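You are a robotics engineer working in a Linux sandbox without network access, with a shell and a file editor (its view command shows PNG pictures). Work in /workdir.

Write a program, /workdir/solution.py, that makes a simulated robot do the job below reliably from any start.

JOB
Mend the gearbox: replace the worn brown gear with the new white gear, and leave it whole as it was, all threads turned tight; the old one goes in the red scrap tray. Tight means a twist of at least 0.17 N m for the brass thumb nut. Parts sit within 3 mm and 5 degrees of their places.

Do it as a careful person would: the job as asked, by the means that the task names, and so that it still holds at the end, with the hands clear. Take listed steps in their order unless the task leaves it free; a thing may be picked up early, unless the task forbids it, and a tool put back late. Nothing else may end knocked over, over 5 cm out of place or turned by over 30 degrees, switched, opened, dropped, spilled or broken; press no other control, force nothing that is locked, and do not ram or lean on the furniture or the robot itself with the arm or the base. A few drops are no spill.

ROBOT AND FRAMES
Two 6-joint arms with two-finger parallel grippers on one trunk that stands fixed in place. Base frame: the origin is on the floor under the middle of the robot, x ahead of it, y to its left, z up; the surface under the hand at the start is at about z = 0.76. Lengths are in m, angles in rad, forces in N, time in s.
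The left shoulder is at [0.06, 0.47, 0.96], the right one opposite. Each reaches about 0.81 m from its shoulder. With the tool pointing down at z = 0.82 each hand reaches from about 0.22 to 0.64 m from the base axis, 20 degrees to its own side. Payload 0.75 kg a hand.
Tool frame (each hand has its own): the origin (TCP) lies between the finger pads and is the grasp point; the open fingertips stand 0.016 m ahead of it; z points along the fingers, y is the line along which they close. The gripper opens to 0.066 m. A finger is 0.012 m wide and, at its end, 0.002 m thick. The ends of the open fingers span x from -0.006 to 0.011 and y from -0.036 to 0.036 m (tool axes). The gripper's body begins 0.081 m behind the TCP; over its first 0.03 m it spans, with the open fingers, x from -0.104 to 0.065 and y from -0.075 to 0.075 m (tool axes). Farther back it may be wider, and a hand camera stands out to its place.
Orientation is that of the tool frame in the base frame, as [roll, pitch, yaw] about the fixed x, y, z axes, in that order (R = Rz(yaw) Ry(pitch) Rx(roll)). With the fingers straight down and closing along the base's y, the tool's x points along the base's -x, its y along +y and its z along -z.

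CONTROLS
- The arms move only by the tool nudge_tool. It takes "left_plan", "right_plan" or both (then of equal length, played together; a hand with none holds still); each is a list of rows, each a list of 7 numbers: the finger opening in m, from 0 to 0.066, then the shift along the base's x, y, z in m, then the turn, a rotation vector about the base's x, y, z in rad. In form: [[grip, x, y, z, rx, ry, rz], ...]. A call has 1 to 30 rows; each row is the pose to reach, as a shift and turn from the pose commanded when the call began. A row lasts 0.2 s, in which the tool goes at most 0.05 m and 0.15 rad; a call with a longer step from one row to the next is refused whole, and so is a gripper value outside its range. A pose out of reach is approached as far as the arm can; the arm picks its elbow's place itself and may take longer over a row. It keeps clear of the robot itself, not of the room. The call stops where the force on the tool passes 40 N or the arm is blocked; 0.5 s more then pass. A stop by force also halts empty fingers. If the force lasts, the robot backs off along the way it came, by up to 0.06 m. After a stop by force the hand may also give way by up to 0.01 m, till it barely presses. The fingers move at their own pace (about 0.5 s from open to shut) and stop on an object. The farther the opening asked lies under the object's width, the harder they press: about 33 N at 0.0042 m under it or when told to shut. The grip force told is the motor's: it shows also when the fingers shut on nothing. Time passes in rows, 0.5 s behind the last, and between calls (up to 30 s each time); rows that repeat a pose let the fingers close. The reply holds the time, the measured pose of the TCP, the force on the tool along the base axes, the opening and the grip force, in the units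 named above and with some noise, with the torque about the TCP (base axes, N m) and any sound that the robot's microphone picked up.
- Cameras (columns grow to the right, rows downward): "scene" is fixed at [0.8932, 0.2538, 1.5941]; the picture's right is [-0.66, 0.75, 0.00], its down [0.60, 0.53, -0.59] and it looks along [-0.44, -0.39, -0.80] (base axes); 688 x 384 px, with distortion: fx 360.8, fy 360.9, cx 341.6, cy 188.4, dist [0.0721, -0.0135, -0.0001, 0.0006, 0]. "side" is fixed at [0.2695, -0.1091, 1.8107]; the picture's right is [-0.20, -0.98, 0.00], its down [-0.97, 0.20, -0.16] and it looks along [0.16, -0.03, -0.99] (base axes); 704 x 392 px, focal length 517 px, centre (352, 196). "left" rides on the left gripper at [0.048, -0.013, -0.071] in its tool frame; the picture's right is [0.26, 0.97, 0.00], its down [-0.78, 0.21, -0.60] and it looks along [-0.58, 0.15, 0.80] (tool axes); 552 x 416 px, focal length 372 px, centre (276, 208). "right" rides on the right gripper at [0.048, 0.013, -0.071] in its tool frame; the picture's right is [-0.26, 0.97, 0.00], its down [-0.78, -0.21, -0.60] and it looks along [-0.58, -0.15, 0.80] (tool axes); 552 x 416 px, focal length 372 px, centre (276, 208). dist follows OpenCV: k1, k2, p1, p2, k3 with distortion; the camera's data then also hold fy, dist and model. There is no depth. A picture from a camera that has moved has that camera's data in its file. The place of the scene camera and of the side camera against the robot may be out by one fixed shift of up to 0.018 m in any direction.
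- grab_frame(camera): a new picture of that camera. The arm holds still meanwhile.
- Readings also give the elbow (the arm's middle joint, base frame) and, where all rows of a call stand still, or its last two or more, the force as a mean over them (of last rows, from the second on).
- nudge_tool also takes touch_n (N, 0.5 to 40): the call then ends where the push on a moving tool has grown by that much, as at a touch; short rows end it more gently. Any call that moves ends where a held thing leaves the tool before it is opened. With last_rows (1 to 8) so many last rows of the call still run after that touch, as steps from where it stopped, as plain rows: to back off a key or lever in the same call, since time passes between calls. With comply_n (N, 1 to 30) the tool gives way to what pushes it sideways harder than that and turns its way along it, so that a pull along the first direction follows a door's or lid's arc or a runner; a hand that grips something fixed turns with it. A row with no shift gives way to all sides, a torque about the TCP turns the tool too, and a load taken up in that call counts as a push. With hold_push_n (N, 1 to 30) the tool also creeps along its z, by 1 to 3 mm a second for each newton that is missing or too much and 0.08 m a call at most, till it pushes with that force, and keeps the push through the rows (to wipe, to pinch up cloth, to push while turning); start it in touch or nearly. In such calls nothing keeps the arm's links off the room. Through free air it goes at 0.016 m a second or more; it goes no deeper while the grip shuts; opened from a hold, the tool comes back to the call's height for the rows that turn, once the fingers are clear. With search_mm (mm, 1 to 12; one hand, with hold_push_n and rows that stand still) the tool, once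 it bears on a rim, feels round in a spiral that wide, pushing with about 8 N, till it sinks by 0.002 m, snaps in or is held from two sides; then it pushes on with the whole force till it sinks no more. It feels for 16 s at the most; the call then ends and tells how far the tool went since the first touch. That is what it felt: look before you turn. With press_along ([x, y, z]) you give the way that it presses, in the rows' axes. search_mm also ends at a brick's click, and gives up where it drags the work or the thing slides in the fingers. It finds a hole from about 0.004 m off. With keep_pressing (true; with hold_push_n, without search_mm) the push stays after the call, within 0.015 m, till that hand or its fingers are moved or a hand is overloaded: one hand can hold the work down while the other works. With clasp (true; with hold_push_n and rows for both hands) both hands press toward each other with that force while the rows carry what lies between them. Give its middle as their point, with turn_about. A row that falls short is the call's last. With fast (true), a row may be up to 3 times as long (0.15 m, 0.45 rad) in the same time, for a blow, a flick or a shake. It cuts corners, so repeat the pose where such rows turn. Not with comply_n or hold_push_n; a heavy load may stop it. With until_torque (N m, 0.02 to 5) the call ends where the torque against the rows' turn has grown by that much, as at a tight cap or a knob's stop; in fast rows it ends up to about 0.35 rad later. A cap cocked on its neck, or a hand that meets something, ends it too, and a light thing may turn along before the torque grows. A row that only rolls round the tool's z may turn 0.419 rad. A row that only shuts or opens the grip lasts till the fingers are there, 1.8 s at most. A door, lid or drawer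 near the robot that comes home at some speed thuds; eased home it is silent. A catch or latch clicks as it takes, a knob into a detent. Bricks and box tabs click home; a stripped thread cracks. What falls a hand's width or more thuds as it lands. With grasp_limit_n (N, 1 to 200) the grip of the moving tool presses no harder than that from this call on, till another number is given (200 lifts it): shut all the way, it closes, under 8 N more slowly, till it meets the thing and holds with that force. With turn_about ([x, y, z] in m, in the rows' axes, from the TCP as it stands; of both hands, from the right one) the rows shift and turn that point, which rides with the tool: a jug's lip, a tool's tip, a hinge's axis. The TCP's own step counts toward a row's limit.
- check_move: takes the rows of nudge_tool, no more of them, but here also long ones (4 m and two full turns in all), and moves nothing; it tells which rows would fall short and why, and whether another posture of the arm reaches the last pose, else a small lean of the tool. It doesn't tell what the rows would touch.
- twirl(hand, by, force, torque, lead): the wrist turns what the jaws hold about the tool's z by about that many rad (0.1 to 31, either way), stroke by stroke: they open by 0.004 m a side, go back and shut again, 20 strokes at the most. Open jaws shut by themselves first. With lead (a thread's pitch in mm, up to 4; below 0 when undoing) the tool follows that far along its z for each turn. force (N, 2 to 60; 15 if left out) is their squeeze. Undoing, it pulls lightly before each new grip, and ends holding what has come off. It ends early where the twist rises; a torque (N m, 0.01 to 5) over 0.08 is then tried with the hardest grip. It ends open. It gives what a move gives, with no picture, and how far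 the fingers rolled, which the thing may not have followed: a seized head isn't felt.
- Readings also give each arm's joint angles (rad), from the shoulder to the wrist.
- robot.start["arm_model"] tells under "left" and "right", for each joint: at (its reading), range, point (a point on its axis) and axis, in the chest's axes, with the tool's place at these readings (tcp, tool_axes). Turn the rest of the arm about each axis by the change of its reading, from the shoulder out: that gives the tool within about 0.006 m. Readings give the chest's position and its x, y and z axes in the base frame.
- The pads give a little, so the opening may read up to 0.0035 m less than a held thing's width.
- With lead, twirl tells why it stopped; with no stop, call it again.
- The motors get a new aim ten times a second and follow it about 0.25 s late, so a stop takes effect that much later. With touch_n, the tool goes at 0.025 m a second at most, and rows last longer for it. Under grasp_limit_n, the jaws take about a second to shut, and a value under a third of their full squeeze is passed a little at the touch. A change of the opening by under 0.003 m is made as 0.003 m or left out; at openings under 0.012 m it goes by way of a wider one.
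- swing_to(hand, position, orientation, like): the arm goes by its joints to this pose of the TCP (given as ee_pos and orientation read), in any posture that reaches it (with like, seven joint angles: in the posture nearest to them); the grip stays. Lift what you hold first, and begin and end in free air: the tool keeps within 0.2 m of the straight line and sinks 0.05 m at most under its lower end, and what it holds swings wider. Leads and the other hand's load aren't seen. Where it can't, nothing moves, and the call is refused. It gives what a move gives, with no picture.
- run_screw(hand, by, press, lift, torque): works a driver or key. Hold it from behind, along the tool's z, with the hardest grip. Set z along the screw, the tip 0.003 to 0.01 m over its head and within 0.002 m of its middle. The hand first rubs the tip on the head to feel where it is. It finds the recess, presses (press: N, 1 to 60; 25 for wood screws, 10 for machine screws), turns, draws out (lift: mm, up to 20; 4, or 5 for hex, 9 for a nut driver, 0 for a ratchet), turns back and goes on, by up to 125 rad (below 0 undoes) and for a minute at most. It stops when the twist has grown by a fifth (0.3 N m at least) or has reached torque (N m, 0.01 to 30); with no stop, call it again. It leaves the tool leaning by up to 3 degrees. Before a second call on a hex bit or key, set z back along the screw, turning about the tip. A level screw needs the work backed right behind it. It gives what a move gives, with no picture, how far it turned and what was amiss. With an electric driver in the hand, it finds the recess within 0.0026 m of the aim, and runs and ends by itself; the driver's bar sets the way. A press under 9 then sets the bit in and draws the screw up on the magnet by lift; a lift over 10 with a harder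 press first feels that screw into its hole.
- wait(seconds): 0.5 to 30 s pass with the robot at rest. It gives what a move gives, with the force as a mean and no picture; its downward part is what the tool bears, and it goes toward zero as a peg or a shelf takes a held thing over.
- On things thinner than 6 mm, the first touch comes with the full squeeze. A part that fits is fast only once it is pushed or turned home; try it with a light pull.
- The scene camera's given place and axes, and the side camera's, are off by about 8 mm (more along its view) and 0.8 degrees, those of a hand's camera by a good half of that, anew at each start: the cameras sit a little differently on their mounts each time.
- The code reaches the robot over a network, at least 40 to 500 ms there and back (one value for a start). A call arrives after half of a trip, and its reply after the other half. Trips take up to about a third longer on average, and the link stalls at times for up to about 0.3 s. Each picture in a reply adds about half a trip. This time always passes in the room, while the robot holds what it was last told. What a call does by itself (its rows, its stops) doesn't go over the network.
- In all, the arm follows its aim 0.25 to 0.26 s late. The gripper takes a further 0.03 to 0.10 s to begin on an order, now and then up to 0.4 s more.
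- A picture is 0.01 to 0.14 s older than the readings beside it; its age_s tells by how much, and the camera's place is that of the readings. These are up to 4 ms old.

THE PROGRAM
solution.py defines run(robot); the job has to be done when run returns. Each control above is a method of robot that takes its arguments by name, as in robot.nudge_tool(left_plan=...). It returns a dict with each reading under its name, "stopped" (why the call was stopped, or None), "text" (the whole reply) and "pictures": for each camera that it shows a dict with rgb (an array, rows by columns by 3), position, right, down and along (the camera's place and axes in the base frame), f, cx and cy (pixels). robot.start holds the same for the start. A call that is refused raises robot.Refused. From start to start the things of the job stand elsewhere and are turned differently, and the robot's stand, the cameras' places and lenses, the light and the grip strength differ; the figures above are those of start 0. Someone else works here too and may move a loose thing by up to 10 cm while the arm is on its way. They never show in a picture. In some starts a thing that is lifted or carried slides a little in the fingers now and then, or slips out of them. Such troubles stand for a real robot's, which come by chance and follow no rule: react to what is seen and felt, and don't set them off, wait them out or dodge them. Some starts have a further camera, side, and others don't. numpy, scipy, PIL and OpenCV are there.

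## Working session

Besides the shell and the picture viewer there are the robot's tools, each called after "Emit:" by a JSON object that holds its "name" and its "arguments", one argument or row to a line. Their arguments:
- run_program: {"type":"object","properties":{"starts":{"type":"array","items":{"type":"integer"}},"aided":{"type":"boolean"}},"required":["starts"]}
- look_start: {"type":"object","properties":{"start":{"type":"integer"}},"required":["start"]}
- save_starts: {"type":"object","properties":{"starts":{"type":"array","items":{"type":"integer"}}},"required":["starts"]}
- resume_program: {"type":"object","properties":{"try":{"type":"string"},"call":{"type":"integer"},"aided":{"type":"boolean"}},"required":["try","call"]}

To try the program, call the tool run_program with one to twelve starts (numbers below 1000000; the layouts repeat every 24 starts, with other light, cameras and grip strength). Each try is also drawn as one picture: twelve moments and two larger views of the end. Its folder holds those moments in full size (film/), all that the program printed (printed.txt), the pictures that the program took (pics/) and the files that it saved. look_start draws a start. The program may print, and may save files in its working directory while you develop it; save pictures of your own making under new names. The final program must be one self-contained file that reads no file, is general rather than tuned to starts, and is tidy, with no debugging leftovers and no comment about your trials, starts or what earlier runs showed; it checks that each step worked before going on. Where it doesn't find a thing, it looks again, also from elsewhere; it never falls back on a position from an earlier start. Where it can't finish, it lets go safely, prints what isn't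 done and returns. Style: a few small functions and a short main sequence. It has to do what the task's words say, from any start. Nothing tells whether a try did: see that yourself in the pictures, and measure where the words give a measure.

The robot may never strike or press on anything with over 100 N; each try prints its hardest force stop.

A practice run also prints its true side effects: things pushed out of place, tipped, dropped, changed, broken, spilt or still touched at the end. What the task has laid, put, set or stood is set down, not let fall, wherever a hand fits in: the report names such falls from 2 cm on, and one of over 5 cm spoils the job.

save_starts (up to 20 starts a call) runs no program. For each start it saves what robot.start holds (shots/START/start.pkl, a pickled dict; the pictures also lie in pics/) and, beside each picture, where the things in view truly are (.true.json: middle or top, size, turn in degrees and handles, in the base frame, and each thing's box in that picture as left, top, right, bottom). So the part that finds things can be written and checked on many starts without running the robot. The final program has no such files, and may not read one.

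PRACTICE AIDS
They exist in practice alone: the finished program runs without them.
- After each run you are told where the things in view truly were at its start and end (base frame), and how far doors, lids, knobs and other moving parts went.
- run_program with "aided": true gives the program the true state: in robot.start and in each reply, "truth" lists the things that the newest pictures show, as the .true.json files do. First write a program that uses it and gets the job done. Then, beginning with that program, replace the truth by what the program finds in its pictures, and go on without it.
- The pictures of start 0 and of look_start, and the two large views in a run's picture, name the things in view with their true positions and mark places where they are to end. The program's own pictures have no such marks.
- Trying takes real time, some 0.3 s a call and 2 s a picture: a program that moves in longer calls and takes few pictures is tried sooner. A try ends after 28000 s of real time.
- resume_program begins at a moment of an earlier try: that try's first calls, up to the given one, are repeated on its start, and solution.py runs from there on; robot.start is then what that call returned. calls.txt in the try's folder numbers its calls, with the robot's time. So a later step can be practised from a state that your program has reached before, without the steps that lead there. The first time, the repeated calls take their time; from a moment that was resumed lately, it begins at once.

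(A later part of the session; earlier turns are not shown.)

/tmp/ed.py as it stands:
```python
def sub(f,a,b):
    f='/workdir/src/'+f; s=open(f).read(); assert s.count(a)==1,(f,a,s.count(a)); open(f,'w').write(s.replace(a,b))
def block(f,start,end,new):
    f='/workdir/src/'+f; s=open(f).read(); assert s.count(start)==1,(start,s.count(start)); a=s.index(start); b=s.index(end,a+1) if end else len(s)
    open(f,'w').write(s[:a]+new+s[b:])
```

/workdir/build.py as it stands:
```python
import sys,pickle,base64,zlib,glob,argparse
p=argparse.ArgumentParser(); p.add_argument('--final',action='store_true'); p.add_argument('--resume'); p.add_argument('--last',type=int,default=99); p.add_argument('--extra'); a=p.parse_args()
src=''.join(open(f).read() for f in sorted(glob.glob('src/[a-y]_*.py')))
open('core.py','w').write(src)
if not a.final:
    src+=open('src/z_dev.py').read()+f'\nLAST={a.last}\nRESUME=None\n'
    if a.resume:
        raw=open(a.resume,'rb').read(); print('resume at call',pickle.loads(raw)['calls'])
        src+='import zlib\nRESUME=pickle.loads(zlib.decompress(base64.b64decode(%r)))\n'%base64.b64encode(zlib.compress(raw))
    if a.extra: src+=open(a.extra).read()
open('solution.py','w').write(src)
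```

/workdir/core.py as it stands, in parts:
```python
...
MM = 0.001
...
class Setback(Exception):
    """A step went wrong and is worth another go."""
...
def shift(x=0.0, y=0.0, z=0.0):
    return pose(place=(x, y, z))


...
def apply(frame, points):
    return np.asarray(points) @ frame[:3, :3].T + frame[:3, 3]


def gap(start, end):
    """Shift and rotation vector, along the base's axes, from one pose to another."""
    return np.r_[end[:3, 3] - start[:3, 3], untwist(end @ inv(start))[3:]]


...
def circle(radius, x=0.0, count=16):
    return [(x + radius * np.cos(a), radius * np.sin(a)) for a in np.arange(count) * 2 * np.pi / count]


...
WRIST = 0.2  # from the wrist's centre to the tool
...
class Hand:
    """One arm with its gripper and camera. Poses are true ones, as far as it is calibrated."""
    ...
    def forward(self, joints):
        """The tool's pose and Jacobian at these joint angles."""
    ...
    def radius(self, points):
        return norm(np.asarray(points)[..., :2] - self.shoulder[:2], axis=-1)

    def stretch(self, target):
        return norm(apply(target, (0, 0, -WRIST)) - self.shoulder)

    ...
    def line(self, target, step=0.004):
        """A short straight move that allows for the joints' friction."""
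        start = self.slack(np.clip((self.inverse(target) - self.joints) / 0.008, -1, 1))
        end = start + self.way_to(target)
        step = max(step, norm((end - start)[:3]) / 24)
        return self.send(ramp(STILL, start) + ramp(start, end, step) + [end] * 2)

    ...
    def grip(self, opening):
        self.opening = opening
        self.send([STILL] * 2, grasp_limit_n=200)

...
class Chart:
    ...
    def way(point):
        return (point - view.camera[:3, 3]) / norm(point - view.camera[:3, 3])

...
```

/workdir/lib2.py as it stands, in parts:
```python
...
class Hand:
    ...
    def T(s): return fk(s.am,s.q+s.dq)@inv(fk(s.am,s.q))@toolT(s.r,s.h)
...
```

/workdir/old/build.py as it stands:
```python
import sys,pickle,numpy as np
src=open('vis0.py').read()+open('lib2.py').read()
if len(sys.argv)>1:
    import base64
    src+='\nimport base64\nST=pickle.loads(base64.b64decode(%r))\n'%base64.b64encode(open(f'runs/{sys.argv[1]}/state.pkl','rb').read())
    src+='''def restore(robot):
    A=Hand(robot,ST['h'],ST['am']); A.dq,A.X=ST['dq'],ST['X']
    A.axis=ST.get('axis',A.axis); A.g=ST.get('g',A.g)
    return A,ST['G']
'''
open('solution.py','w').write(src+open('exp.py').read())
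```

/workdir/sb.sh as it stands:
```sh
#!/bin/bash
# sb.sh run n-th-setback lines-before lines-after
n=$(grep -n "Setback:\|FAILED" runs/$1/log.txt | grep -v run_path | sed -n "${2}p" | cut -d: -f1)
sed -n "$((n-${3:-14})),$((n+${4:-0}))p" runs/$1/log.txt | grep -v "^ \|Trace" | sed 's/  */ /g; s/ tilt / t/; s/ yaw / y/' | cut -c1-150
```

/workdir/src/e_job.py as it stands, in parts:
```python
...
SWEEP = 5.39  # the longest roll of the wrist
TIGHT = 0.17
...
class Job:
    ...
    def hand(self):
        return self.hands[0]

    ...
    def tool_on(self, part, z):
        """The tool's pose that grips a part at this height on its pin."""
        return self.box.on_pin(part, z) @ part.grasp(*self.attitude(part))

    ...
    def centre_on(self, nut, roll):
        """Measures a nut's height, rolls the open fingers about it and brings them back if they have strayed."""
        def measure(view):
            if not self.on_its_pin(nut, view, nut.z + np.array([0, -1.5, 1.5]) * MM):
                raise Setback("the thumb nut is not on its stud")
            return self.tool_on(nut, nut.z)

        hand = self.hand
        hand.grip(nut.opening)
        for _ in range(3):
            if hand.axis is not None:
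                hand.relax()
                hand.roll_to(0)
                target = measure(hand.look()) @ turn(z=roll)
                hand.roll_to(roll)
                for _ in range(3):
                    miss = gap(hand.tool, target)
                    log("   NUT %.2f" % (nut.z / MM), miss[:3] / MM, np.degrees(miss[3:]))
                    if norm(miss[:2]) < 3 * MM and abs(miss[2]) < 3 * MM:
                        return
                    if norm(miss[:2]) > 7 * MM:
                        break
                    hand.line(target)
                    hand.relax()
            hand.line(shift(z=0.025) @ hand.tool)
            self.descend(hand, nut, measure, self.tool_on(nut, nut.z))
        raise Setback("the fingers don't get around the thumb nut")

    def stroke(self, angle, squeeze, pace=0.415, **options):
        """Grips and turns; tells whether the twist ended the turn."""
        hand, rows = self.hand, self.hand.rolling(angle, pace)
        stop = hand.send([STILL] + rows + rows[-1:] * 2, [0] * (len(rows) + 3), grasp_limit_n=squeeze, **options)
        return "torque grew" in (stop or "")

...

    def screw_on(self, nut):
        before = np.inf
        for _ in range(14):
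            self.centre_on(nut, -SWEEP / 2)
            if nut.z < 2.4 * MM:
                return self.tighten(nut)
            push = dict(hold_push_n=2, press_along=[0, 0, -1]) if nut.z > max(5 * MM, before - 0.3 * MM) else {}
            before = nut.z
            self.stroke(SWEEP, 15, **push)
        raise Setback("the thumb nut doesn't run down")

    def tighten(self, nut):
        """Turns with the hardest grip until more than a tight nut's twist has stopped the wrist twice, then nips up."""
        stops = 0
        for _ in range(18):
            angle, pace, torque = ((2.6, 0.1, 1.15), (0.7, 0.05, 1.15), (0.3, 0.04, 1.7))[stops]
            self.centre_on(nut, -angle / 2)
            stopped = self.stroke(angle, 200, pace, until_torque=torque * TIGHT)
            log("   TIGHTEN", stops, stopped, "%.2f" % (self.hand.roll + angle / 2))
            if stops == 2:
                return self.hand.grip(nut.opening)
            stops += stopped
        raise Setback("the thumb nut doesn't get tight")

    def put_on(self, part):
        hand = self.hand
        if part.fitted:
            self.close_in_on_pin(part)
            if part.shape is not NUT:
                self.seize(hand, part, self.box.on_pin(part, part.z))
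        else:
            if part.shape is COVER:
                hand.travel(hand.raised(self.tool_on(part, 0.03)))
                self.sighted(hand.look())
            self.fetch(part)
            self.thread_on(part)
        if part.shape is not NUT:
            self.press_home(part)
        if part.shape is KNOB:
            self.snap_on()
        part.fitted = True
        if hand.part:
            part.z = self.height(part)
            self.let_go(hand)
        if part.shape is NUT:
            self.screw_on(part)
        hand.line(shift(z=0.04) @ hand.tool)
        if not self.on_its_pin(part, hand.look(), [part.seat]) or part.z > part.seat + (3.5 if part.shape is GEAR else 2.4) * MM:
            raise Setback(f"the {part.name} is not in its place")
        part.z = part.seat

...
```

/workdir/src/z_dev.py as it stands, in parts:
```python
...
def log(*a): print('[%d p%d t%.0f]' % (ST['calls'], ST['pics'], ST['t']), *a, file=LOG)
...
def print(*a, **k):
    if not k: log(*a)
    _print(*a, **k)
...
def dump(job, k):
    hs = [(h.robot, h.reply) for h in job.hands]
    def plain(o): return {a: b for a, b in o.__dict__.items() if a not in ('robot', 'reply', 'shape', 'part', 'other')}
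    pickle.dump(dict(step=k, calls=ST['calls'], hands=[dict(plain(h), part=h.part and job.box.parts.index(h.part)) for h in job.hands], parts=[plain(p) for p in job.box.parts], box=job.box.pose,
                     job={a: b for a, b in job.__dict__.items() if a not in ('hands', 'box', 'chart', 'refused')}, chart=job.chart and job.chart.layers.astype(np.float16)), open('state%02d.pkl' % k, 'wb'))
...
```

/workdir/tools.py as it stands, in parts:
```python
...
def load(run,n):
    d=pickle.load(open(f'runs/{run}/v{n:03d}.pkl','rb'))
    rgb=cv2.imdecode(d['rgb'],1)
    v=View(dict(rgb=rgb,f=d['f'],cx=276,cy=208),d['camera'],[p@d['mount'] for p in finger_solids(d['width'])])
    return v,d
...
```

```bash
cd /workdir; python - <<'E'
import sys; sys.path.insert(0,'/tmp')
from ed import *
block('e_job.py','    def screw_on(','    def put_on','''    def screw_on(self, nut):
        for strokes in range(14):
            self.centre_on(nut, -SWEEP / 2)
            if nut.z < 2.4 * MM:
                return self.tighten(nut)
            push = dict(hold_push_n=2, press_along=[0, 0, -1]) if strokes > 2 and nut.z > 5.2 * MM else {}
            self.stroke(SWEEP, 15, **push)
        raise Setback("the thumb nut doesn't run down")

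    def tighten(self, nut):
        """Turns with the hardest grip until more than a tight nut's twist has stopped the wrist twice, then nips up.
        Leaning jaws wedge on the nut as they roll past zero, so the later strokes end short of that."""
        stops = 0
        for _ in range(24):
            start, end, pace, torque = ((-1.3, 1.3, 0.1, 1.15), (-1.1, -0.1, 0.05, 1.15), (-0.45, -0.1, 0.04, 1.7))[stops]
            self.centre_on(nut, start)
            stopped = self.stroke(end - start, 200, pace, until_torque=torque * TIGHT)
            log("   TIGHTEN", stops, stopped, "%.2f" % (self.hand.roll - start))
            if stops == 2:
                return self.hand.grip(nut.opening)
            stops += stopped
        raise Setback("the thumb nut doesn't get tight")

''')
sub('e_job.py','''        hand.grip(nut.opening)
        for _ in range(3):
            if hand.axis is not None:
''','''        hand.grip(nut.opening)
        sunk = gap(hand.tool, self.tool_on(nut, nut.z))[2]
        if sunk > 4.5 * MM:
            hand.line(shift(z=sunk) @ hand.tool)
        for _ in range(3):
            if hand.axis is not None:
''')
E
grep -n "STEP\|Setback\|DROP\|FOUND\|FAILED" runs/031_start51/log.txt runs/031_start53/log.txt | grep -v STEP | sed 's/  */ /g' | cut -c10-130; ./sb.sh 031_start51 4 32
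```

```text
start51/log.txt:2:[0 p0 t0] DROPS {3, 5, 6}
start51/log.txt:80:[55 p25 t105] FOUND new gear [407.62 195.35 770.54] tilt 2 G [-254.55 -31.48 -71.07]
start51/log.txt:101:[75 p32 t155] FOUND new gear [300.1 15.12 758.19] tilt 0 G [ -86.99 -157.85 -83.43]
start51/log.txt:124:[98 p40 t209] FOUND new gear [298.66 13.14 758.29] tilt 0 G [ -85.19 -159.5 -83.32]
start51/log.txt:147:[121 p48 t263] FOUND new gear [298.85 12.12 758.18] tilt 0 G [ -84.15 -159.42 -83.43]
start51/log.txt:391:[361 p102 t694] DROP cover step 5 lift 40
start51/log.txt:392:[362 p102 t696] Setback: the cover slipped out of the fingers
start51/log.txt:432:[403 p117 t771] DROP collar step 6 lift 55
start51/log.txt:433:[404 p117 t773] Setback: the collar slipped out of the fingers
start51/log.txt:642:[568 p179 t1066] Setback: the fingers don't get around the thumb nut
start53/log.txt:2:[0 p0 t0] DROPS {9, 4, 5}
start53/log.txt:47:[46 p22 t104] FOUND new gear [401.26 59.01 764.4 ] tilt 20 G [-114.76 -107.65 -78.91]
start53/log.txt:253:[247 p66 t480] Setback: the thumb nut is not on its stud
start53/log.txt:262:[257 p70 t495] FOUND thumb nut [434.71 -28.5 767.14] tilt 55 G [-35.6 -58.55 -76.55]
start53/log.txt:276:[268 p74 t523] DROP thumb nut step 4 lift 52
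start53/log.txt:277:[269 p74 t524] Setback: the thumb nut slipped out of the fingers
start53/log.txt:287:[281 p78 t544] FOUND thumb nut [439.25 -27.91 758.79] tilt 5 G [-36.48 -54.04 -84.72]
start53/log.txt:323:[314 p90 t613] DROP cover step 5 lift 28
start53/log.txt:324:[315 p90 t614] Setback: the cover slipped out of the fingers
start53/log.txt:434:[418 p128 t809] DROP collar step 9 lift 12
start53/log.txt:435:[419 p128 t811] Setback: the collar slipped out of the fingers
start53/log.txt:445:[431 p132 t832] FOUND collar [ 318.95 -428.41 758.61] tilt 1 G [ 379.17 -101.24 -84.84]
start53/log.txt:509:[480 p151 t920] Setback: the cover is not in its placesed: invalid option -- '3'
Usage: sed [OPTION]... {script-only-if-no-other-script} [input-file]...

  -n, --quiet, --silent
                 suppress automatic printing of pattern space
      --debug
                 annotate program execution
  -e script, --expression=script
                 add the script to the commands to be executed
  -f script-file, --file=script-file
                 add the contents of script-file to the commands to be executed
  --follow-symlinks
                 follow symlinks when processing in place
  -i[SUFFIX], --in-place[=SUFFIX]
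                 edit files in place (makes backup if SUFFIX supplied)
  -l N, --line-length=N
                 specify the desired line-wrap length for the 'l' command
  --posix
                 disable all GNU extensions.
  -E, -r, --regexp-extended
                 use extended regular expressions in the script
                 (for portability use POSIX -E).
  -s, --separate
                 consider files as separate rather than as a single,
                 continuous long stream.
      --sandbox
                 operate in sandbox mode (disable e/r/w commands).
  -u, --unbuffered
                 load minimal amounts of data from the input files and flush
                 the output buffers more often
  -z, --null-data
                 separate lines by NUL characters
      --help     display this help and exit
      --version  output version information and exit

If no -e, --expression, -f, or --file option is given, then the first
non-option argument is taken as the sed script to interpret.  All
remaining arguments are names of input files; if no input files are
specified, then the standard input is read.

GNU sed home page: <https://www.gnu.org/software/sed/>.
General help using GNU software: <https://www.gnu.org/gethelp/>.
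```

```bash
cd /workdir; f() { sed -n "$2p" runs/031_start$1/log.txt | grep -v "fit NUT\|match NUT" | sed 's/  */ /g; s/grasp_limit_n/gl/; s/, .press_along.: .0, 0, -1.//' | cut -c1-140; echo; }; f 51 80,147 | grep -v "track\|settle" | head -50; f 51 622,642; f 53 225,253; f 53 490,512
```

```text
[55 p25 t105] FOUND new gear [407.62 195.35 770.54] tilt 2 G [-254.55 -31.48 -71.07]
[55 p25 t105] spot new gear [ 341. -266. 760.]
[55 p25 t105] spot new gear [311. 13. 760.]
[55 p25 t105] PLAN 0.04 left tilt 2 1.9212198827855143 [37.4 31.98 96.16 2.3 52.49 -3.45]
[60 p27 t122] line miss [1.1 0.4 1.8] l W [410.9 196.2 799.8] z[-1.7 -1.2] F[-2.2 2.5 2.7] w36.1
[61 p27 t123] grip l W [411.6 196. 799.4] z[-1.4 -1.3] F[-0.4 2.2 3.2] w14.0 ff 33.1
[62 p28 t123] fit GEAR 0.81 at [410.8 195.3 769.8] tilt 1.8 yaw 2.5
[62 p28 t123] hold [ 0.03 -0.1 29.67] tilt [-0.16 -0.14]
[63 p28 t126] line miss [ 1.9 -1.4 1.3] l W [413.5 194.6 820.7] z[-1.3 -1.4] F[ 0. 0.9 -6.9] w14.0
[65 p29 t129] fit GEAR 0.85 at [318.7 7. 809. ] tilt 2.3 yaw -14.8
[65 p29 t129] hold [ 0.03 -0.12 29.55] tilt [ 0. -0.21]
[66 p29 t133] line miss [0.6 1. 0.3] l W [311.8 14.1 797.8] z[ 0.1 -0.1] F[-1.2 1.8 2.1] w14.0
[67 p29 t135] send {'hold_push_n': 1} l W [311. 15. 793.1] z[-0.1 0.1] F[-1.3 3.4 2.7] w14.0 M[ 0.08 0.03 -0.04] q6 -0.07
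[68 p29 t136] grip l W [310.8 15. 792.7] z[-0.1 0.1] F[0.4 0.7 2.6] w46.0 ff 0.0
[69 p29 t139] line miss [ 2.4 -3. 1. ] l W [313.3 11.9 833.7] z[ 0.1 -0.1] F[ 1.6 0.8 -5.6] w46.0
[73 p31 t148] spot new gear 0.74 at [299.7 14.3 759.5] tilt 0.5
[75 p32 t155] spot new gear 0.82 at [300.1 15.1 758.2] tilt 0.2
[75 p32 t155] FOUND new gear [300.1 15.12 758.19] tilt 0 G [ -86.99 -157.85 -83.43]
[75 p32 t155] spot new gear [ 341. -266. 760.]
[75 p32 t155] spot new gear [311. 13. 760.]
[75 p32 t155] PLAN 0.01 left tilt 0 0.1709204869106722 [62.26 44.61 74.58 -0.18 60.94 -0.62]
[83 p35 t176] line miss [0.3 1.2 1.5] l W [311.2 16.5 792.7] z[-1.8 -0.6] F[ 0.3 -1.8 3.5] w36.1
[84 p35 t178] grip l W [311.2 16.2 792.1] z[-1.7 -0.7] F[ 2.3 -4.3 4.8] w13.8 ff 32.8
[85 p36 t178] fit GEAR 0.88 at [310.7 14.7 762.7] tilt 1.9 yaw -1.6
[85 p36 t178] hold [-1.17 -0.18 29.37] tilt [ 0.13 -0.01]
[86 p36 t180] line miss [ 2.6 -4.6 5.3] l W [313.8 11.6 817.4] z[-1.2 -1.6] F[ 0.7 0.6 -6.2] w13.8
[88 p37 t182] fit GEAR 0.84 at [315.4 5.1 816.4] tilt 2.5 yaw -0.2
[88 p37 t182] hold [-1.21 -0.18 29.42] tilt [ 0.19 -0.01]
[89 p37 t187] line miss [-1. 0.5 -2.5] l W [309.6 14.6 794.9] z[-0.1 0.6] F[-2.1 3.7 1.4] w13.8
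[90 p37 t188] send {'hold_push_n': 1} l W [309.5 14.7 792.5] z[-0.1 0.6] F[-1.3 3.1 4.6] w13.8 M[ 0.1 0.11 -0.06] q6 -0.00
[91 p37 t190] grip l W [309.7 14. 791.9] z[-0.1 0.4] F[1. 0.6 2.5] w45.8 ff 0.1
[92 p37 t193] line miss [ 2.3 -3. 0.7] l W [312.1 10.7 832.6] z[0.1 0.3] F[ 0.2 -1.5 -6.4] w45.8
[96 p39 t202] spot new gear 0.73 at [298. 13.1 759.6] tilt 0.8
[98 p40 t209] spot new gear 0.79 at [298.7 13.1 758.3] tilt 0.2
[98 p40 t209] FOUND new gear [298.66 13.14 758.29] tilt 0 G [ -85.19 -159.5 -83.32]
[98 p40 t209] spot new gear [ 341. -266. 760.]
[98 p40 t209] spot new gear [311. 13. 760.]
[98 p40 t209] PLAN 0.02 left tilt 0 0.16781459142978877 [62.48 44.84 74.11 -0.12 61.24 -3.78]
[106 p43 t231] line miss [ 1.1 -1.8 1.2] l W [310.8 12.3 792.4] z[-1.4 -0.8] F[ 0.1 -1.7 3.4] w35.9
[107 p43 t232] grip l W [310.1 13.2 791.5] z[-1.4 -0.6] F[-0.6 0.9 3.8] w13.8 ff 32.7
[108 p44 t232] fit GEAR 0.88 at [308.9 13.6 762.9] tilt 1.8 yaw -0.4
[108 p44 t232] hold [ 0.82 -0.21 28.63] tilt [-0.01 0.25]
[109 p44 t234] line miss [ 2.6 -3.5 2.8] l W [312.7 9.7 814.3] z[-1.2 -1.1] F[ 0.4 -0.1 -5.7] w13.8
[111 p45 t237] fit GEAR 0.85 at [316.4 5.7 816.1] tilt 2.4 yaw -0.4
[111 p45 t237] hold [ 0.74 -0.22 28.74] tilt [0.03 0.42]
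[112 p45 t241] line miss [-1.1 -0.5 0.2] l W [310.2 11.8 796.9] z[0.5 0.1] F[ 2.4 -3.1 3.1] w13.8
[113 p45 t243] send {'hold_push_n': 1} l W [310.3 11.7 793.5] z[0.5 0.1] F[ 0. -0.9 3.5] w13.8 M[ 0.12 -0.02 -0.07] q6 0.07
[114 p45 t244] grip l W [309.4 12.8 791.4] z[0.3 0.6] F[-2.8 5.1 3.3] w46.0 ff 0.1
[115 p45 t247] line miss [ 1.5 -2.1 2.8] l W [310.7 10.3 834.2] z[0.6 0.1] F[ 0.1 -0.1 -5.8] w46.0
[119 p47 t256] spot new gear 0.73 at [298.4 11.5 759.6] tilt 0.3
[556 p175 t1047] grip r G [-44.4 -1.9 32.3] z[-7.9 9. ] F[-7.3 -7.9 0.6] w46.2 ff 0.1
[557 p175 t1048] grip r G [-44.1 -1.9 31.6] z[-7.8 9. ] F[-4.2 -3.7 0.6] w46.2 ff 0.0
[558 p175 t1051] line miss [1.8 2.2 2.3] r G [-46.1 0.2 59. ] z[-8.1 9.2] F[-0.9 -1.2 -4.9] w46.2
[560 p176 t1052] track box 0.78 at [464. -54.5 842.5] yaw -82.9 
[560 p176 t1052] ON PIN thumb nut [ 0.31 -0.83 5.92] 0.88 tilt 0.1
[561 p176 t1055] settle miss [-1.7 -5.2 -6.6] r G [-36.5 -7.3 46.4] z[-6.8 7.3] F[-7.3 -9.5 -0.1] w46.2
[562 p177 t1055] track box 0.69 at [464.7 -55.1 841.4] yaw -82.6 
[562 p177 t1055] ON PIN thumb nut [-0.01 -1.01 6.78] 0.80 tilt 0.1
[563 p177 t1058] settle miss [-0.4 2.1 1. ] r G [-43.7 -5.2 54.9] z[-7.7 8.9] F[3.8 4. 2.3] w46.2
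[564 p178 t1058] track box 0.67 at [465. -55.3 841.4] yaw -82.5 
[564 p178 t1058] ON PIN thumb nut [ 0.01 -1.39 7.38] 0.80 tilt 0.1
[565 p178 t1062] settle miss [ 0.6 -1. -0.6] r G [-40.4 -4.6 53.9] z[-7.3 8.3] F[-3.9 -4.4 0.5] w46.2
[566 p179 t1062] track box 0.74 at [464.2 -55.1 842.5] yaw -83.0 
[566 p179 t1062] ON PIN thumb nut [ 0.11 -0.62 5.55] 0.74 tilt 0.0
[567 p179 t1065] line miss [-2. -4.6 -5.7] r G [-40.1 -4.3 25.4] z[-6.9 7.8] F[-9.3 -9.9 1.3] w46.2
[568 p179 t1066] line miss [1.7 3.7 9.7] r G [-47.9 0.4 40.8] z[-8.4 9.2] F[ -9.5 -10.9 -1.6] w46.2
[568 p179 t1066] Setback: the fingers don't get around the thumb nut

[224 p61 t440] line miss [ 0.6 -0. 1.7] r G [-43.6 -1.1 34. ] z[-11.7 8. ] F[ 0.1 -0.7 -0.2] w45.8
[225 p61 t441] NUT 6.51 [-1.95 -0.77 -3.25] [-0.28 0.31 0.32]
[226 p61 t443] line miss [-0.3 -0.7 0.6] r G [-42.8 -1.8 32.9] z[-11.5 7.8] F[3.8 5.2 0.8] w45.8
[228 p61 t447] line miss [ 1. 1.2 -2.1] r G [-44. -1.2 55.2] z[-11.4 7.8] F[ 1. 0.7 -5.6] w45.8
[230 p62 t450] track box 0.88 at [486.3 -73.2 843.4] yaw -100.1 
[230 p62 t450] ON PIN thumb nut [ 0.83 -0.94 6.48] 0.74 tilt 0.1
[231 p62 t453] settle miss [-2.5 -0. -0.3] r G [-38.6 -7.2 53.3] z[-11.4 7.8] F[-0.5 0.2 2.7] w45.8
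[232 p63 t453] track box 0.87 at [486.5 -73.3 843.4] yaw -100.0 
[232 p63 t453] ON PIN thumb nut [ 0.85 -0.96 6.57] 0.76 tilt 0.1
[233 p63 t457] settle miss [ 0.5 -0.5 -2. ] r G [-38.7 -4.2 51.7] z[-11.6 7.9] F[0.4 0.8 2. ] w45.8
[234 p64 t457] track box 0.89 at [486.4 -73.2 843.4] yaw -100.1 
[234 p64 t457] ON PIN thumb nut [ 0.63 -0.83 6.26] 0.74 tilt 0.1
[235 p64 t460] line miss [ 0.6 -1.6 -1.3] r G [-42. -0.8 30.7] z[-11.2 7.9] F[-12.2 -13.6 -0.5] w45.8
[238 p65 t463] track box 0.82 at [486.6 -73.5 843.5] yaw -99.9 
[238 p65 t463] ON PIN thumb nut [ 0.95 -1.06 6.43] 0.69 tilt 0.0
[239 p65 t466] NUT 6.43 [-1.46 -0.64 1.6 ] [-0.02 0.32 -0.48]
[240 p65 t471] send {'gl': 15} r G [-44.2 -1.9 30.3] z[-11.7 8. ] F[-0.6 0. 0.1] w24.3 M[ 0.06 -0.11 -0.1 ] q6 -2.69
[241 p65 t472] grip r G [-43.8 -1.8 30.6] z[-11.6 8. ] F[-5.6 -6.1 -0.1] w23.6 ff 30.6
[242 p65 t474] line miss [2.7 1.9 7.9] r G [-46.5 0.5 46.2] z[-12.1 8.4] F[ 4. 4.5 -5.1] w23.4
[243 p65 t475] line miss [-2.3 -1.9 -8. ] r G [-41.9 -3.8 36.3] z[-11.4 7.6] F[15.6 15.8 -0.9] w23.4
[244 p65 t476] grip r G [-41.6 -3.6 37. ] z[-11.3 7.7] F[14.6 15. -0.5] w46.4 ff 0.1
[247 p66 t480] track box 0.88 at [486.7 -73.4 843.4] yaw -100.0 
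[247 p66 t480] ON PIN thumb nut [1.29 0.68 5.24] 0.14 tilt 0.0
[247 p66 t480] Setback: the thumb nut is not on its stud

[468 p147 t899] fit COVER 0.89 at [492.7 -83.8 902.5] tilt 1.0 yaw -100.6
[468 p147 t899] hold [ 3.01 -0.15 31.79] tilt [-6.1 0.11]
[469 p147 t902] settle miss [-1.9 -1.4 -3.8] r G [10.1 -1.7 45.7] z[-5.6 -0.5] F[-10.9 -9.5 -2.1] w55.3
[470 p148 t902] fit COVER 0.90 at [483. -82.3 857.2] tilt 0.5 yaw -99.7
[470 p148 t902] hold [ 2.99 -0.2 31.8 ] tilt [-6.06 0.24]
[471 p148 t905] settle miss [0. 1.3 1.4] r G [ 7.1 -0.3 38.9] z[-6.5 0.2] F[-1.4 -0.8 0.8] w55.3
[472 p149 t905] fit COVER 0.87 at [485.4 -79.3 850.4] tilt 0.7 yaw -100.3
[472 p149 t905] hold [ 2.99 -0.23 31.8 ] tilt [-6.05 0.31]
[473 p149 t908] settle miss [0.1 0.6 1.2] r G [ 7.7 -0.1 38.6] z[-6.4 -0.3] F[-1.1 -1.6 1.4] w55.3
[474 p150 t908] fit COVER 0.87 at [485.2 -79.9 850.1] tilt 0.3 yaw -100.4
[474 p150 t908] hold [ 2.99 -0.26 31.81] tilt [-6.04 0.39]
[475 p150 t911] line miss [-0.7 -1. -2.6] r G [ 9.5 -0.6 24.4] z[-5.7 -0.6] F[-8.7 -7.2 0.3] w55.3
[476 p150 t913] line miss [-0.7 -2.4 -3.2] r G [ 9.3 -0.3 10.8] z[-6.4 -0.3] F[7. 6.2 1.3] w55.3
[477 p150 t915] line miss [-0.5 -1.4 3.3] r G [ 8.3 -0.3 3.2] z[-6.8 -0.6] F[ 1.3 -0.6 6.8] w55.3
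[478 p150 t916] grip r G [ 8.3 -0.9 -0.4] z[-6.7 -0.8] F[2.2 1.4 3.6] w65.9 ff 0.1
[479 p150 t920] line miss [4.2 3.7 3. ] r G [ 3.9 2.6 42.6] z[-7.3 -0.4] F[ 4.1 3.6 -4.3] w65.9
[480 p151 t920] track box 0.65 at [486.8 -72.6 843.4] yaw -100.2 
[480 p151 t920] match COVER 0.67 at [484.2 -81.3 815.3] tilt 1.3 yaw -100.8
[480 p151 t920] ON PIN cover [ 1.04 -1.01 -28.13] 0.67 tilt 1.3
[480 p151 t920] Setback: the cover is not in its place
[481 p151 t921] grip r G [ 4. 2.3 43.4] z[-7.2 -0.3] F[ 4.1 3.1 -4.3] w65.9 ff 0.1
[482 p151 t925] line miss [ 0.2 2.4 -0.6] r G [ 6.6 2.3 82.5] z[-7.1 -0.5] F[ 1.2 0.8 -5.8] w65.9
[484 p152 t928] track box 0.80 at [485.9 -73.2 843.9] tilt 0.1 yaw -100.2
```

```bash
cd /workdir; python build.py --final; cat > /tmp/mv.py <<'E'
import sys,glob; sys.path.insert(0,'/workdir')
from tools import *
class R: pass
rows=[]
for f in sorted(glob.glob('runs/02[5-8]_*/moves.pkl')+glob.glob('runs/03[13]_*/moves.pkl')):
    M=pickle.load(open(f,'rb')); H={}
    for m in M:
        if m['side'] not in H:
            r=R(); r.start={'arm_model':{m['side']:m['model']},'chest position':[0,0,.96]}; H[m['side']]=Hand(r,m['side'])
        h=H[m['side']]; fr,J=h.forward(m['q0']); W=h.forward(m['want'])[0]; E=h.forward(m['q1'])[0]
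        def tq(fr,J,F): return -(J[:3]+np.cross(J[3:].T,-WRIST*fr[:3,2]).T).T@F
        rows.append(dict(run=f[5:-10],call=m['call'],part=m['part'],st=h.stretch(W),dq=m['want']-m['q0'],e=m['q1']-m['want'],miss=E[:3,3]-W[:3,3],d=W[:3,3]-fr[:3,3],t0=tq(fr,J,m['f0']),t1=tq(*h.forward(m['q1']),m['f1']),lever=h.radius(apply(fr,(0,0,-WRIST)))/.5,q=m['q0'],f0=m['f0'],m0=m['m0'],J=J))
pickle.dump(rows,open('/tmp/moves.pkl','wb'))
for lo,hi in ((0,.5),(.5,.55),(.55,.57),(.57,.6)):
    x=[r for r in rows if lo<r['st']<=hi and not r['part'] and norm(r['d'])<.03]
    z=np.array([r['miss'][2] for r in x])*1000; xy=np.array([norm(r['miss'][:2]) for r in x])*1000
    print(lo,hi,len(x),'z',np.percentile(z,[1,10,50,90,99]),'xy',np.percentile(xy,[50,90,99]),'joint rms',np.sqrt(np.mean([r['e']**2 for r in x],0))*1000)
E
python /tmp/mv.py
```

```text
0 0.5 510 z [-3.64 -1.27  0.57  2.52 15.5 ] xy [ 1.32  2.83 12.81] joint rms [4.72 7.07 4.73 4.37 5.91 5.29]
0.5 0.55 511 z [-6.67 -1.89  0.41  2.78  4.56] xy [1.33 2.73 5.33] joint rms [2.27 4.9  7.8  2.66 5.85 4.15]
0.55 0.57 585 z [-7.53 -2.68  0.25  2.64  4.57] xy [1.37 2.76 4.14] joint rms [1.71 4.99 9.37 1.98 6.11 3.94]
0.57 0.6 1219 z [-7.3  -3.34  0.45  4.28  8.3 ] xy [1.55 3.25 4.59] joint rms [ 2.36  5.57 14.23  2.31  8.3   4.22]
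```

```bash
cd /workdir; cat > /tmp/mv2.py <<'E'
import pickle,numpy as np,cv2
from numpy.linalg import norm
np.set_printoptions(precision=2,suppress=True,linewidth=170)
rows=pickle.load(open('/tmp/moves.pkl','rb'))
x=[r for r in rows if r['st']>.55 and not r['part'] and norm(r['d'])<.03]
ims=[]
for j in (1,2):
    mid=np.array([[0,-.7*r['lever'],-.15][j] for r in x]); fr=np.array([[.5,2.1*r['lever'],1.2][j] for r in x])
    s0=(np.array([r['t0'][j] for r in x])-mid)/fr; s1=(np.array([r['t1'][j] for r in x])-mid)/fr
    dq=np.array([r['dq'][j] for r in x]); way=np.clip(dq/.008,-1,1); e=np.array([r['e'][j] for r in x])*1000
    for a,b,sa,sb in ((s0,e,100,5),(dq*1000,e,3,5),(s1,e,100,5)):
        im=np.full((440,560,3),255,np.uint8); cv2.line(im,(280,0),(280,440),(200,)*3); cv2.line(im,(0,220),(560,220),(200,)*3)
        for u,v,w in zip(a,b,way): cv2.circle(im,(int(280+u*sa),int(220-v*sb)),1,(0,0,255) if w>.99 else (255,0,0) if w<-.99 else (0,160,0),-1)
        ims.append(im)
    for name,F in (('lin',np.c_[way,s0,1+0*s0]),('more',np.c_[way,s0,1+0*s0,np.clip(s0,-.5,.5),np.sign(dq),dq*10,np.clip(dq/.03,-1,1),way*s0,abs(way)*s0]),('post',np.c_[way,s0,s1,1+0*s0])):
        c=np.linalg.lstsq(F,e,rcond=None)[0]; print(j,name,'%.1f > %.1f'%(e.std(),(e-F@c).std()),c)
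cv2.imwrite('v/a.png',np.vstack([np.hstack(ims[:3]),np.hstack(ims[3:])]))
E
python /tmp/mv2.py
```

```text
1 lin 5.4 > 4.5 [-3.95  0.84  1.15]
1 more 5.4 > 4.3 [-2.87 -5.67  1.04  5.12 -1.35  9.36 -1.56 -0.76  4.2 ]
1 post 5.4 > 4.5 [-3.58  0.81 -0.34  1.16]
2 lin 12.7 > 9.9 [ 8.43 -5.25 -1.41]
2 more 12.7 > 9.1 [  6.33  -0.33  -0.45  -1.59  -0.24  41.13 -13.    -0.67  -5.5 ]
2 post 12.7 > 9.9 [ 9.18 -5.26 -0.85 -1.46]
```

View /workdir/v/a.png

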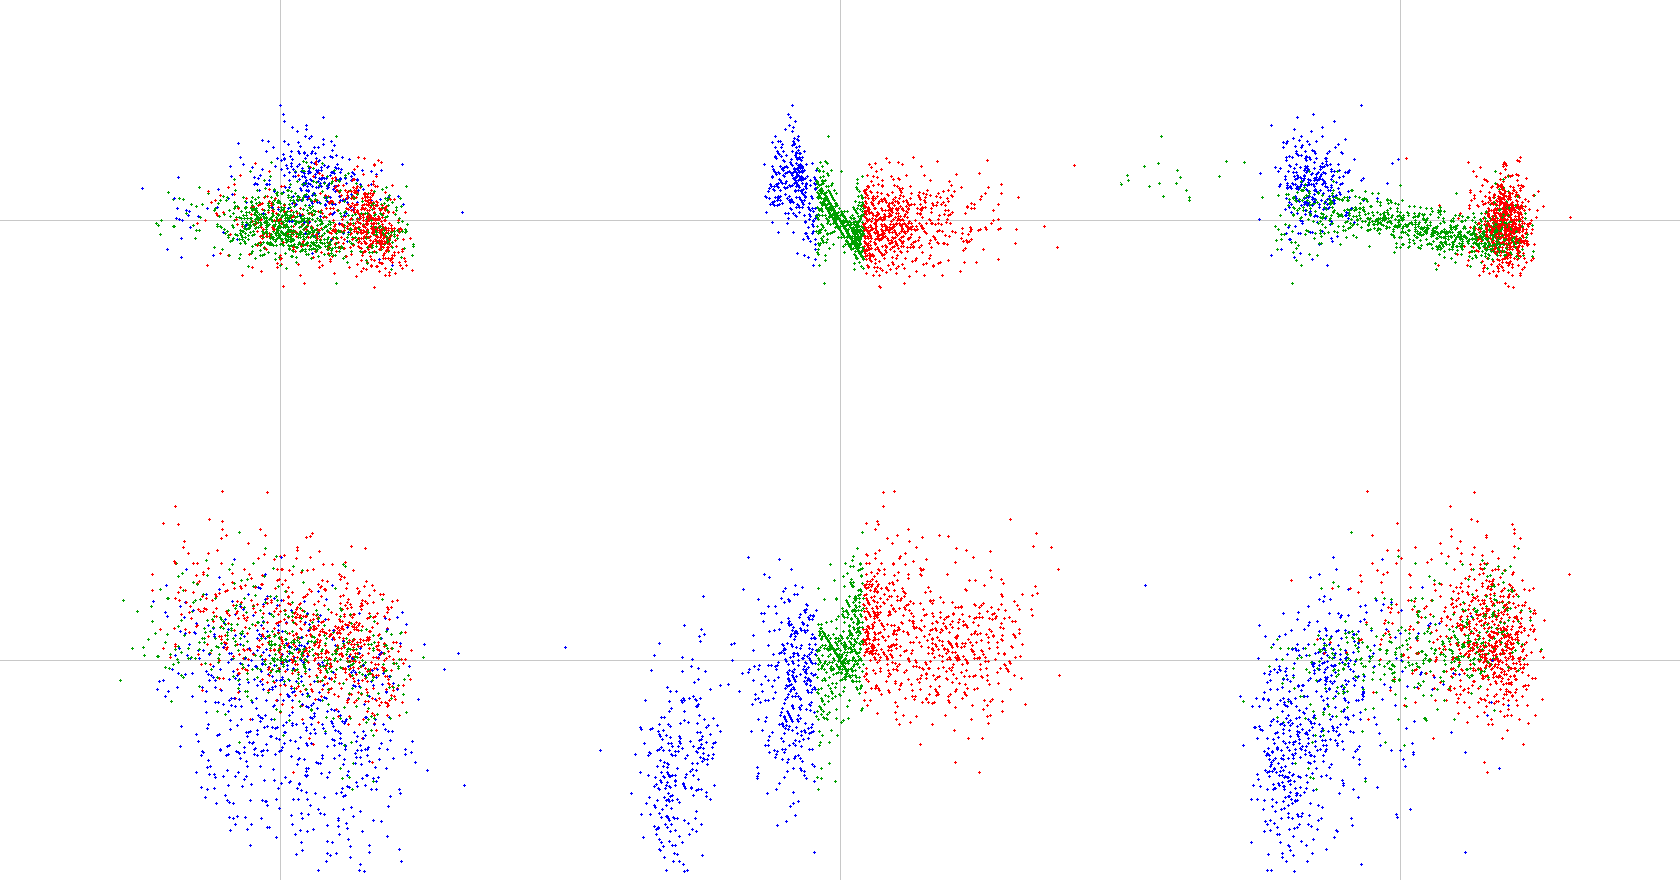

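```bash
cd /workdir; cat > /tmp/mv3.py <<'E'
import pickle,numpy as np,cv2
from numpy.linalg import norm
np.set_printoptions(precision=2,suppress=True,linewidth=170)
rows=pickle.load(open('/tmp/moves.pkl','rb'))
for lo,hi in ((0,.5),(.5,.55),(.55,.572),(.572,.6)):
  x=[r for r in rows if lo<r['st']<=hi and (not r['part'] or r['d'][2]>.005 and r['part']!='knob') and norm(r['d'])<.045 and norm(r['miss'])<.012]
  mid=np.array([[0,-.7*r['lever'],-.15] for r in x]); fr=np.array([[.5,2.1*r['lever'],1.2] for r in x])
  s=np.clip((np.array([r['t0'][:3] for r in x])-mid)/fr,-2,2); dq=np.array([r['dq'][:3] for r in x]); way=np.clip(dq/.008,-1,1)
  E=np.array([r['e'] for r in x])*1000; J=np.array([r['J'] for r in x]); miss=np.array([r['miss'] for r in x])*1000
  F=np.c_[way[:,1:],s[:,1:],np.ones(len(x))]; C=np.linalg.lstsq(F,E[:,1:3],rcond=None)[0]
  pred=F@C; dm=np.einsum('nij,nj->ni',J[:,:3,1:3],pred)+np.einsum('ni,n->ni',J[:,:3,4],np.array([np.polyval(np.polyfit(pred[:,1]+pred[:,0],E[:,4],1),v) for v in pred.sum(1)]))*0
  G=np.c_[way[:,1:],s[:,1:],np.ones(len(x))]; cz=np.linalg.lstsq(G,miss[:,2],rcond=None)[0]
  print(lo,hi,len(x),'z %.2f > joint %.2f, direct %.2f'%(miss[:,2].std(),(miss-dm)[:,2].std(),(miss[:,2]-G@cz).std()),'cz',cz,'Jz',J[:,2,1:5].mean(0)); print(C.T)
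  s4=np.array([r['dq'][4] for r in x]); print('  e4',np.linalg.lstsq(np.c_[np.clip(s4/.008,-1,1),F],E[:,4],rcond=None)[0])
E
python /tmp/mv3.py
```

```text
0 0.5 1139 z 1.85 > joint 1.68, direct 1.68 cz [ 0.29 -0.18  1.1   0.55 -1.14] Jz [-0.4  -0.23 -0.   -0.01]
[[-2.45 -0.32 -2.8   0.41  3.54]
 [ 2.89  1.27 -0.62 -3.09 -0.24]]
  e4 [-1.61 -0.36  0.19 -0.45  0.51  0.54]
0.5 0.55 742 z 2.54 > joint 2.40, direct 2.39 cz [ 0.1  -0.43  0.76  0.8  -0.54] Jz [-0.52 -0.29  0.   -0.  ]
[[-3.23 -0.7  -0.55  0.92  1.9 ]
 [ 5.53  2.69 -1.85 -4.4  -1.47]]
  e4 [ 0.38 -1.24  0.08  1.2   1.4   0.22]
0.55 0.572 790 z 2.97 > joint 2.89, direct 2.90 cz [ 0.74 -0.59  0.1   0.55 -0.39] Jz [-0.55 -0.3   0.   -0.  ]
[[-4.06 -1.47  0.43  1.18  2.06]
 [ 5.07  4.67 -1.21 -4.06 -2.45]]
  e4 [-0.38 -1.4  -0.9  -0.37  2.08  1.07]
0.572 0.6 1382 z 3.32 > joint 2.93, direct 2.94 cz [-0.5  -1.32  1.33  0.55 -0.01] Jz [-0.6  -0.33  0.   -0.03]
[[-4.39 -1.93  0.67  2.46  1.37]
 [ 9.88  7.76 -5.45 -6.56 -2.48]]
  e4 [ 0.1  -3.87 -2.46  1.49  4.64  0.93]
```

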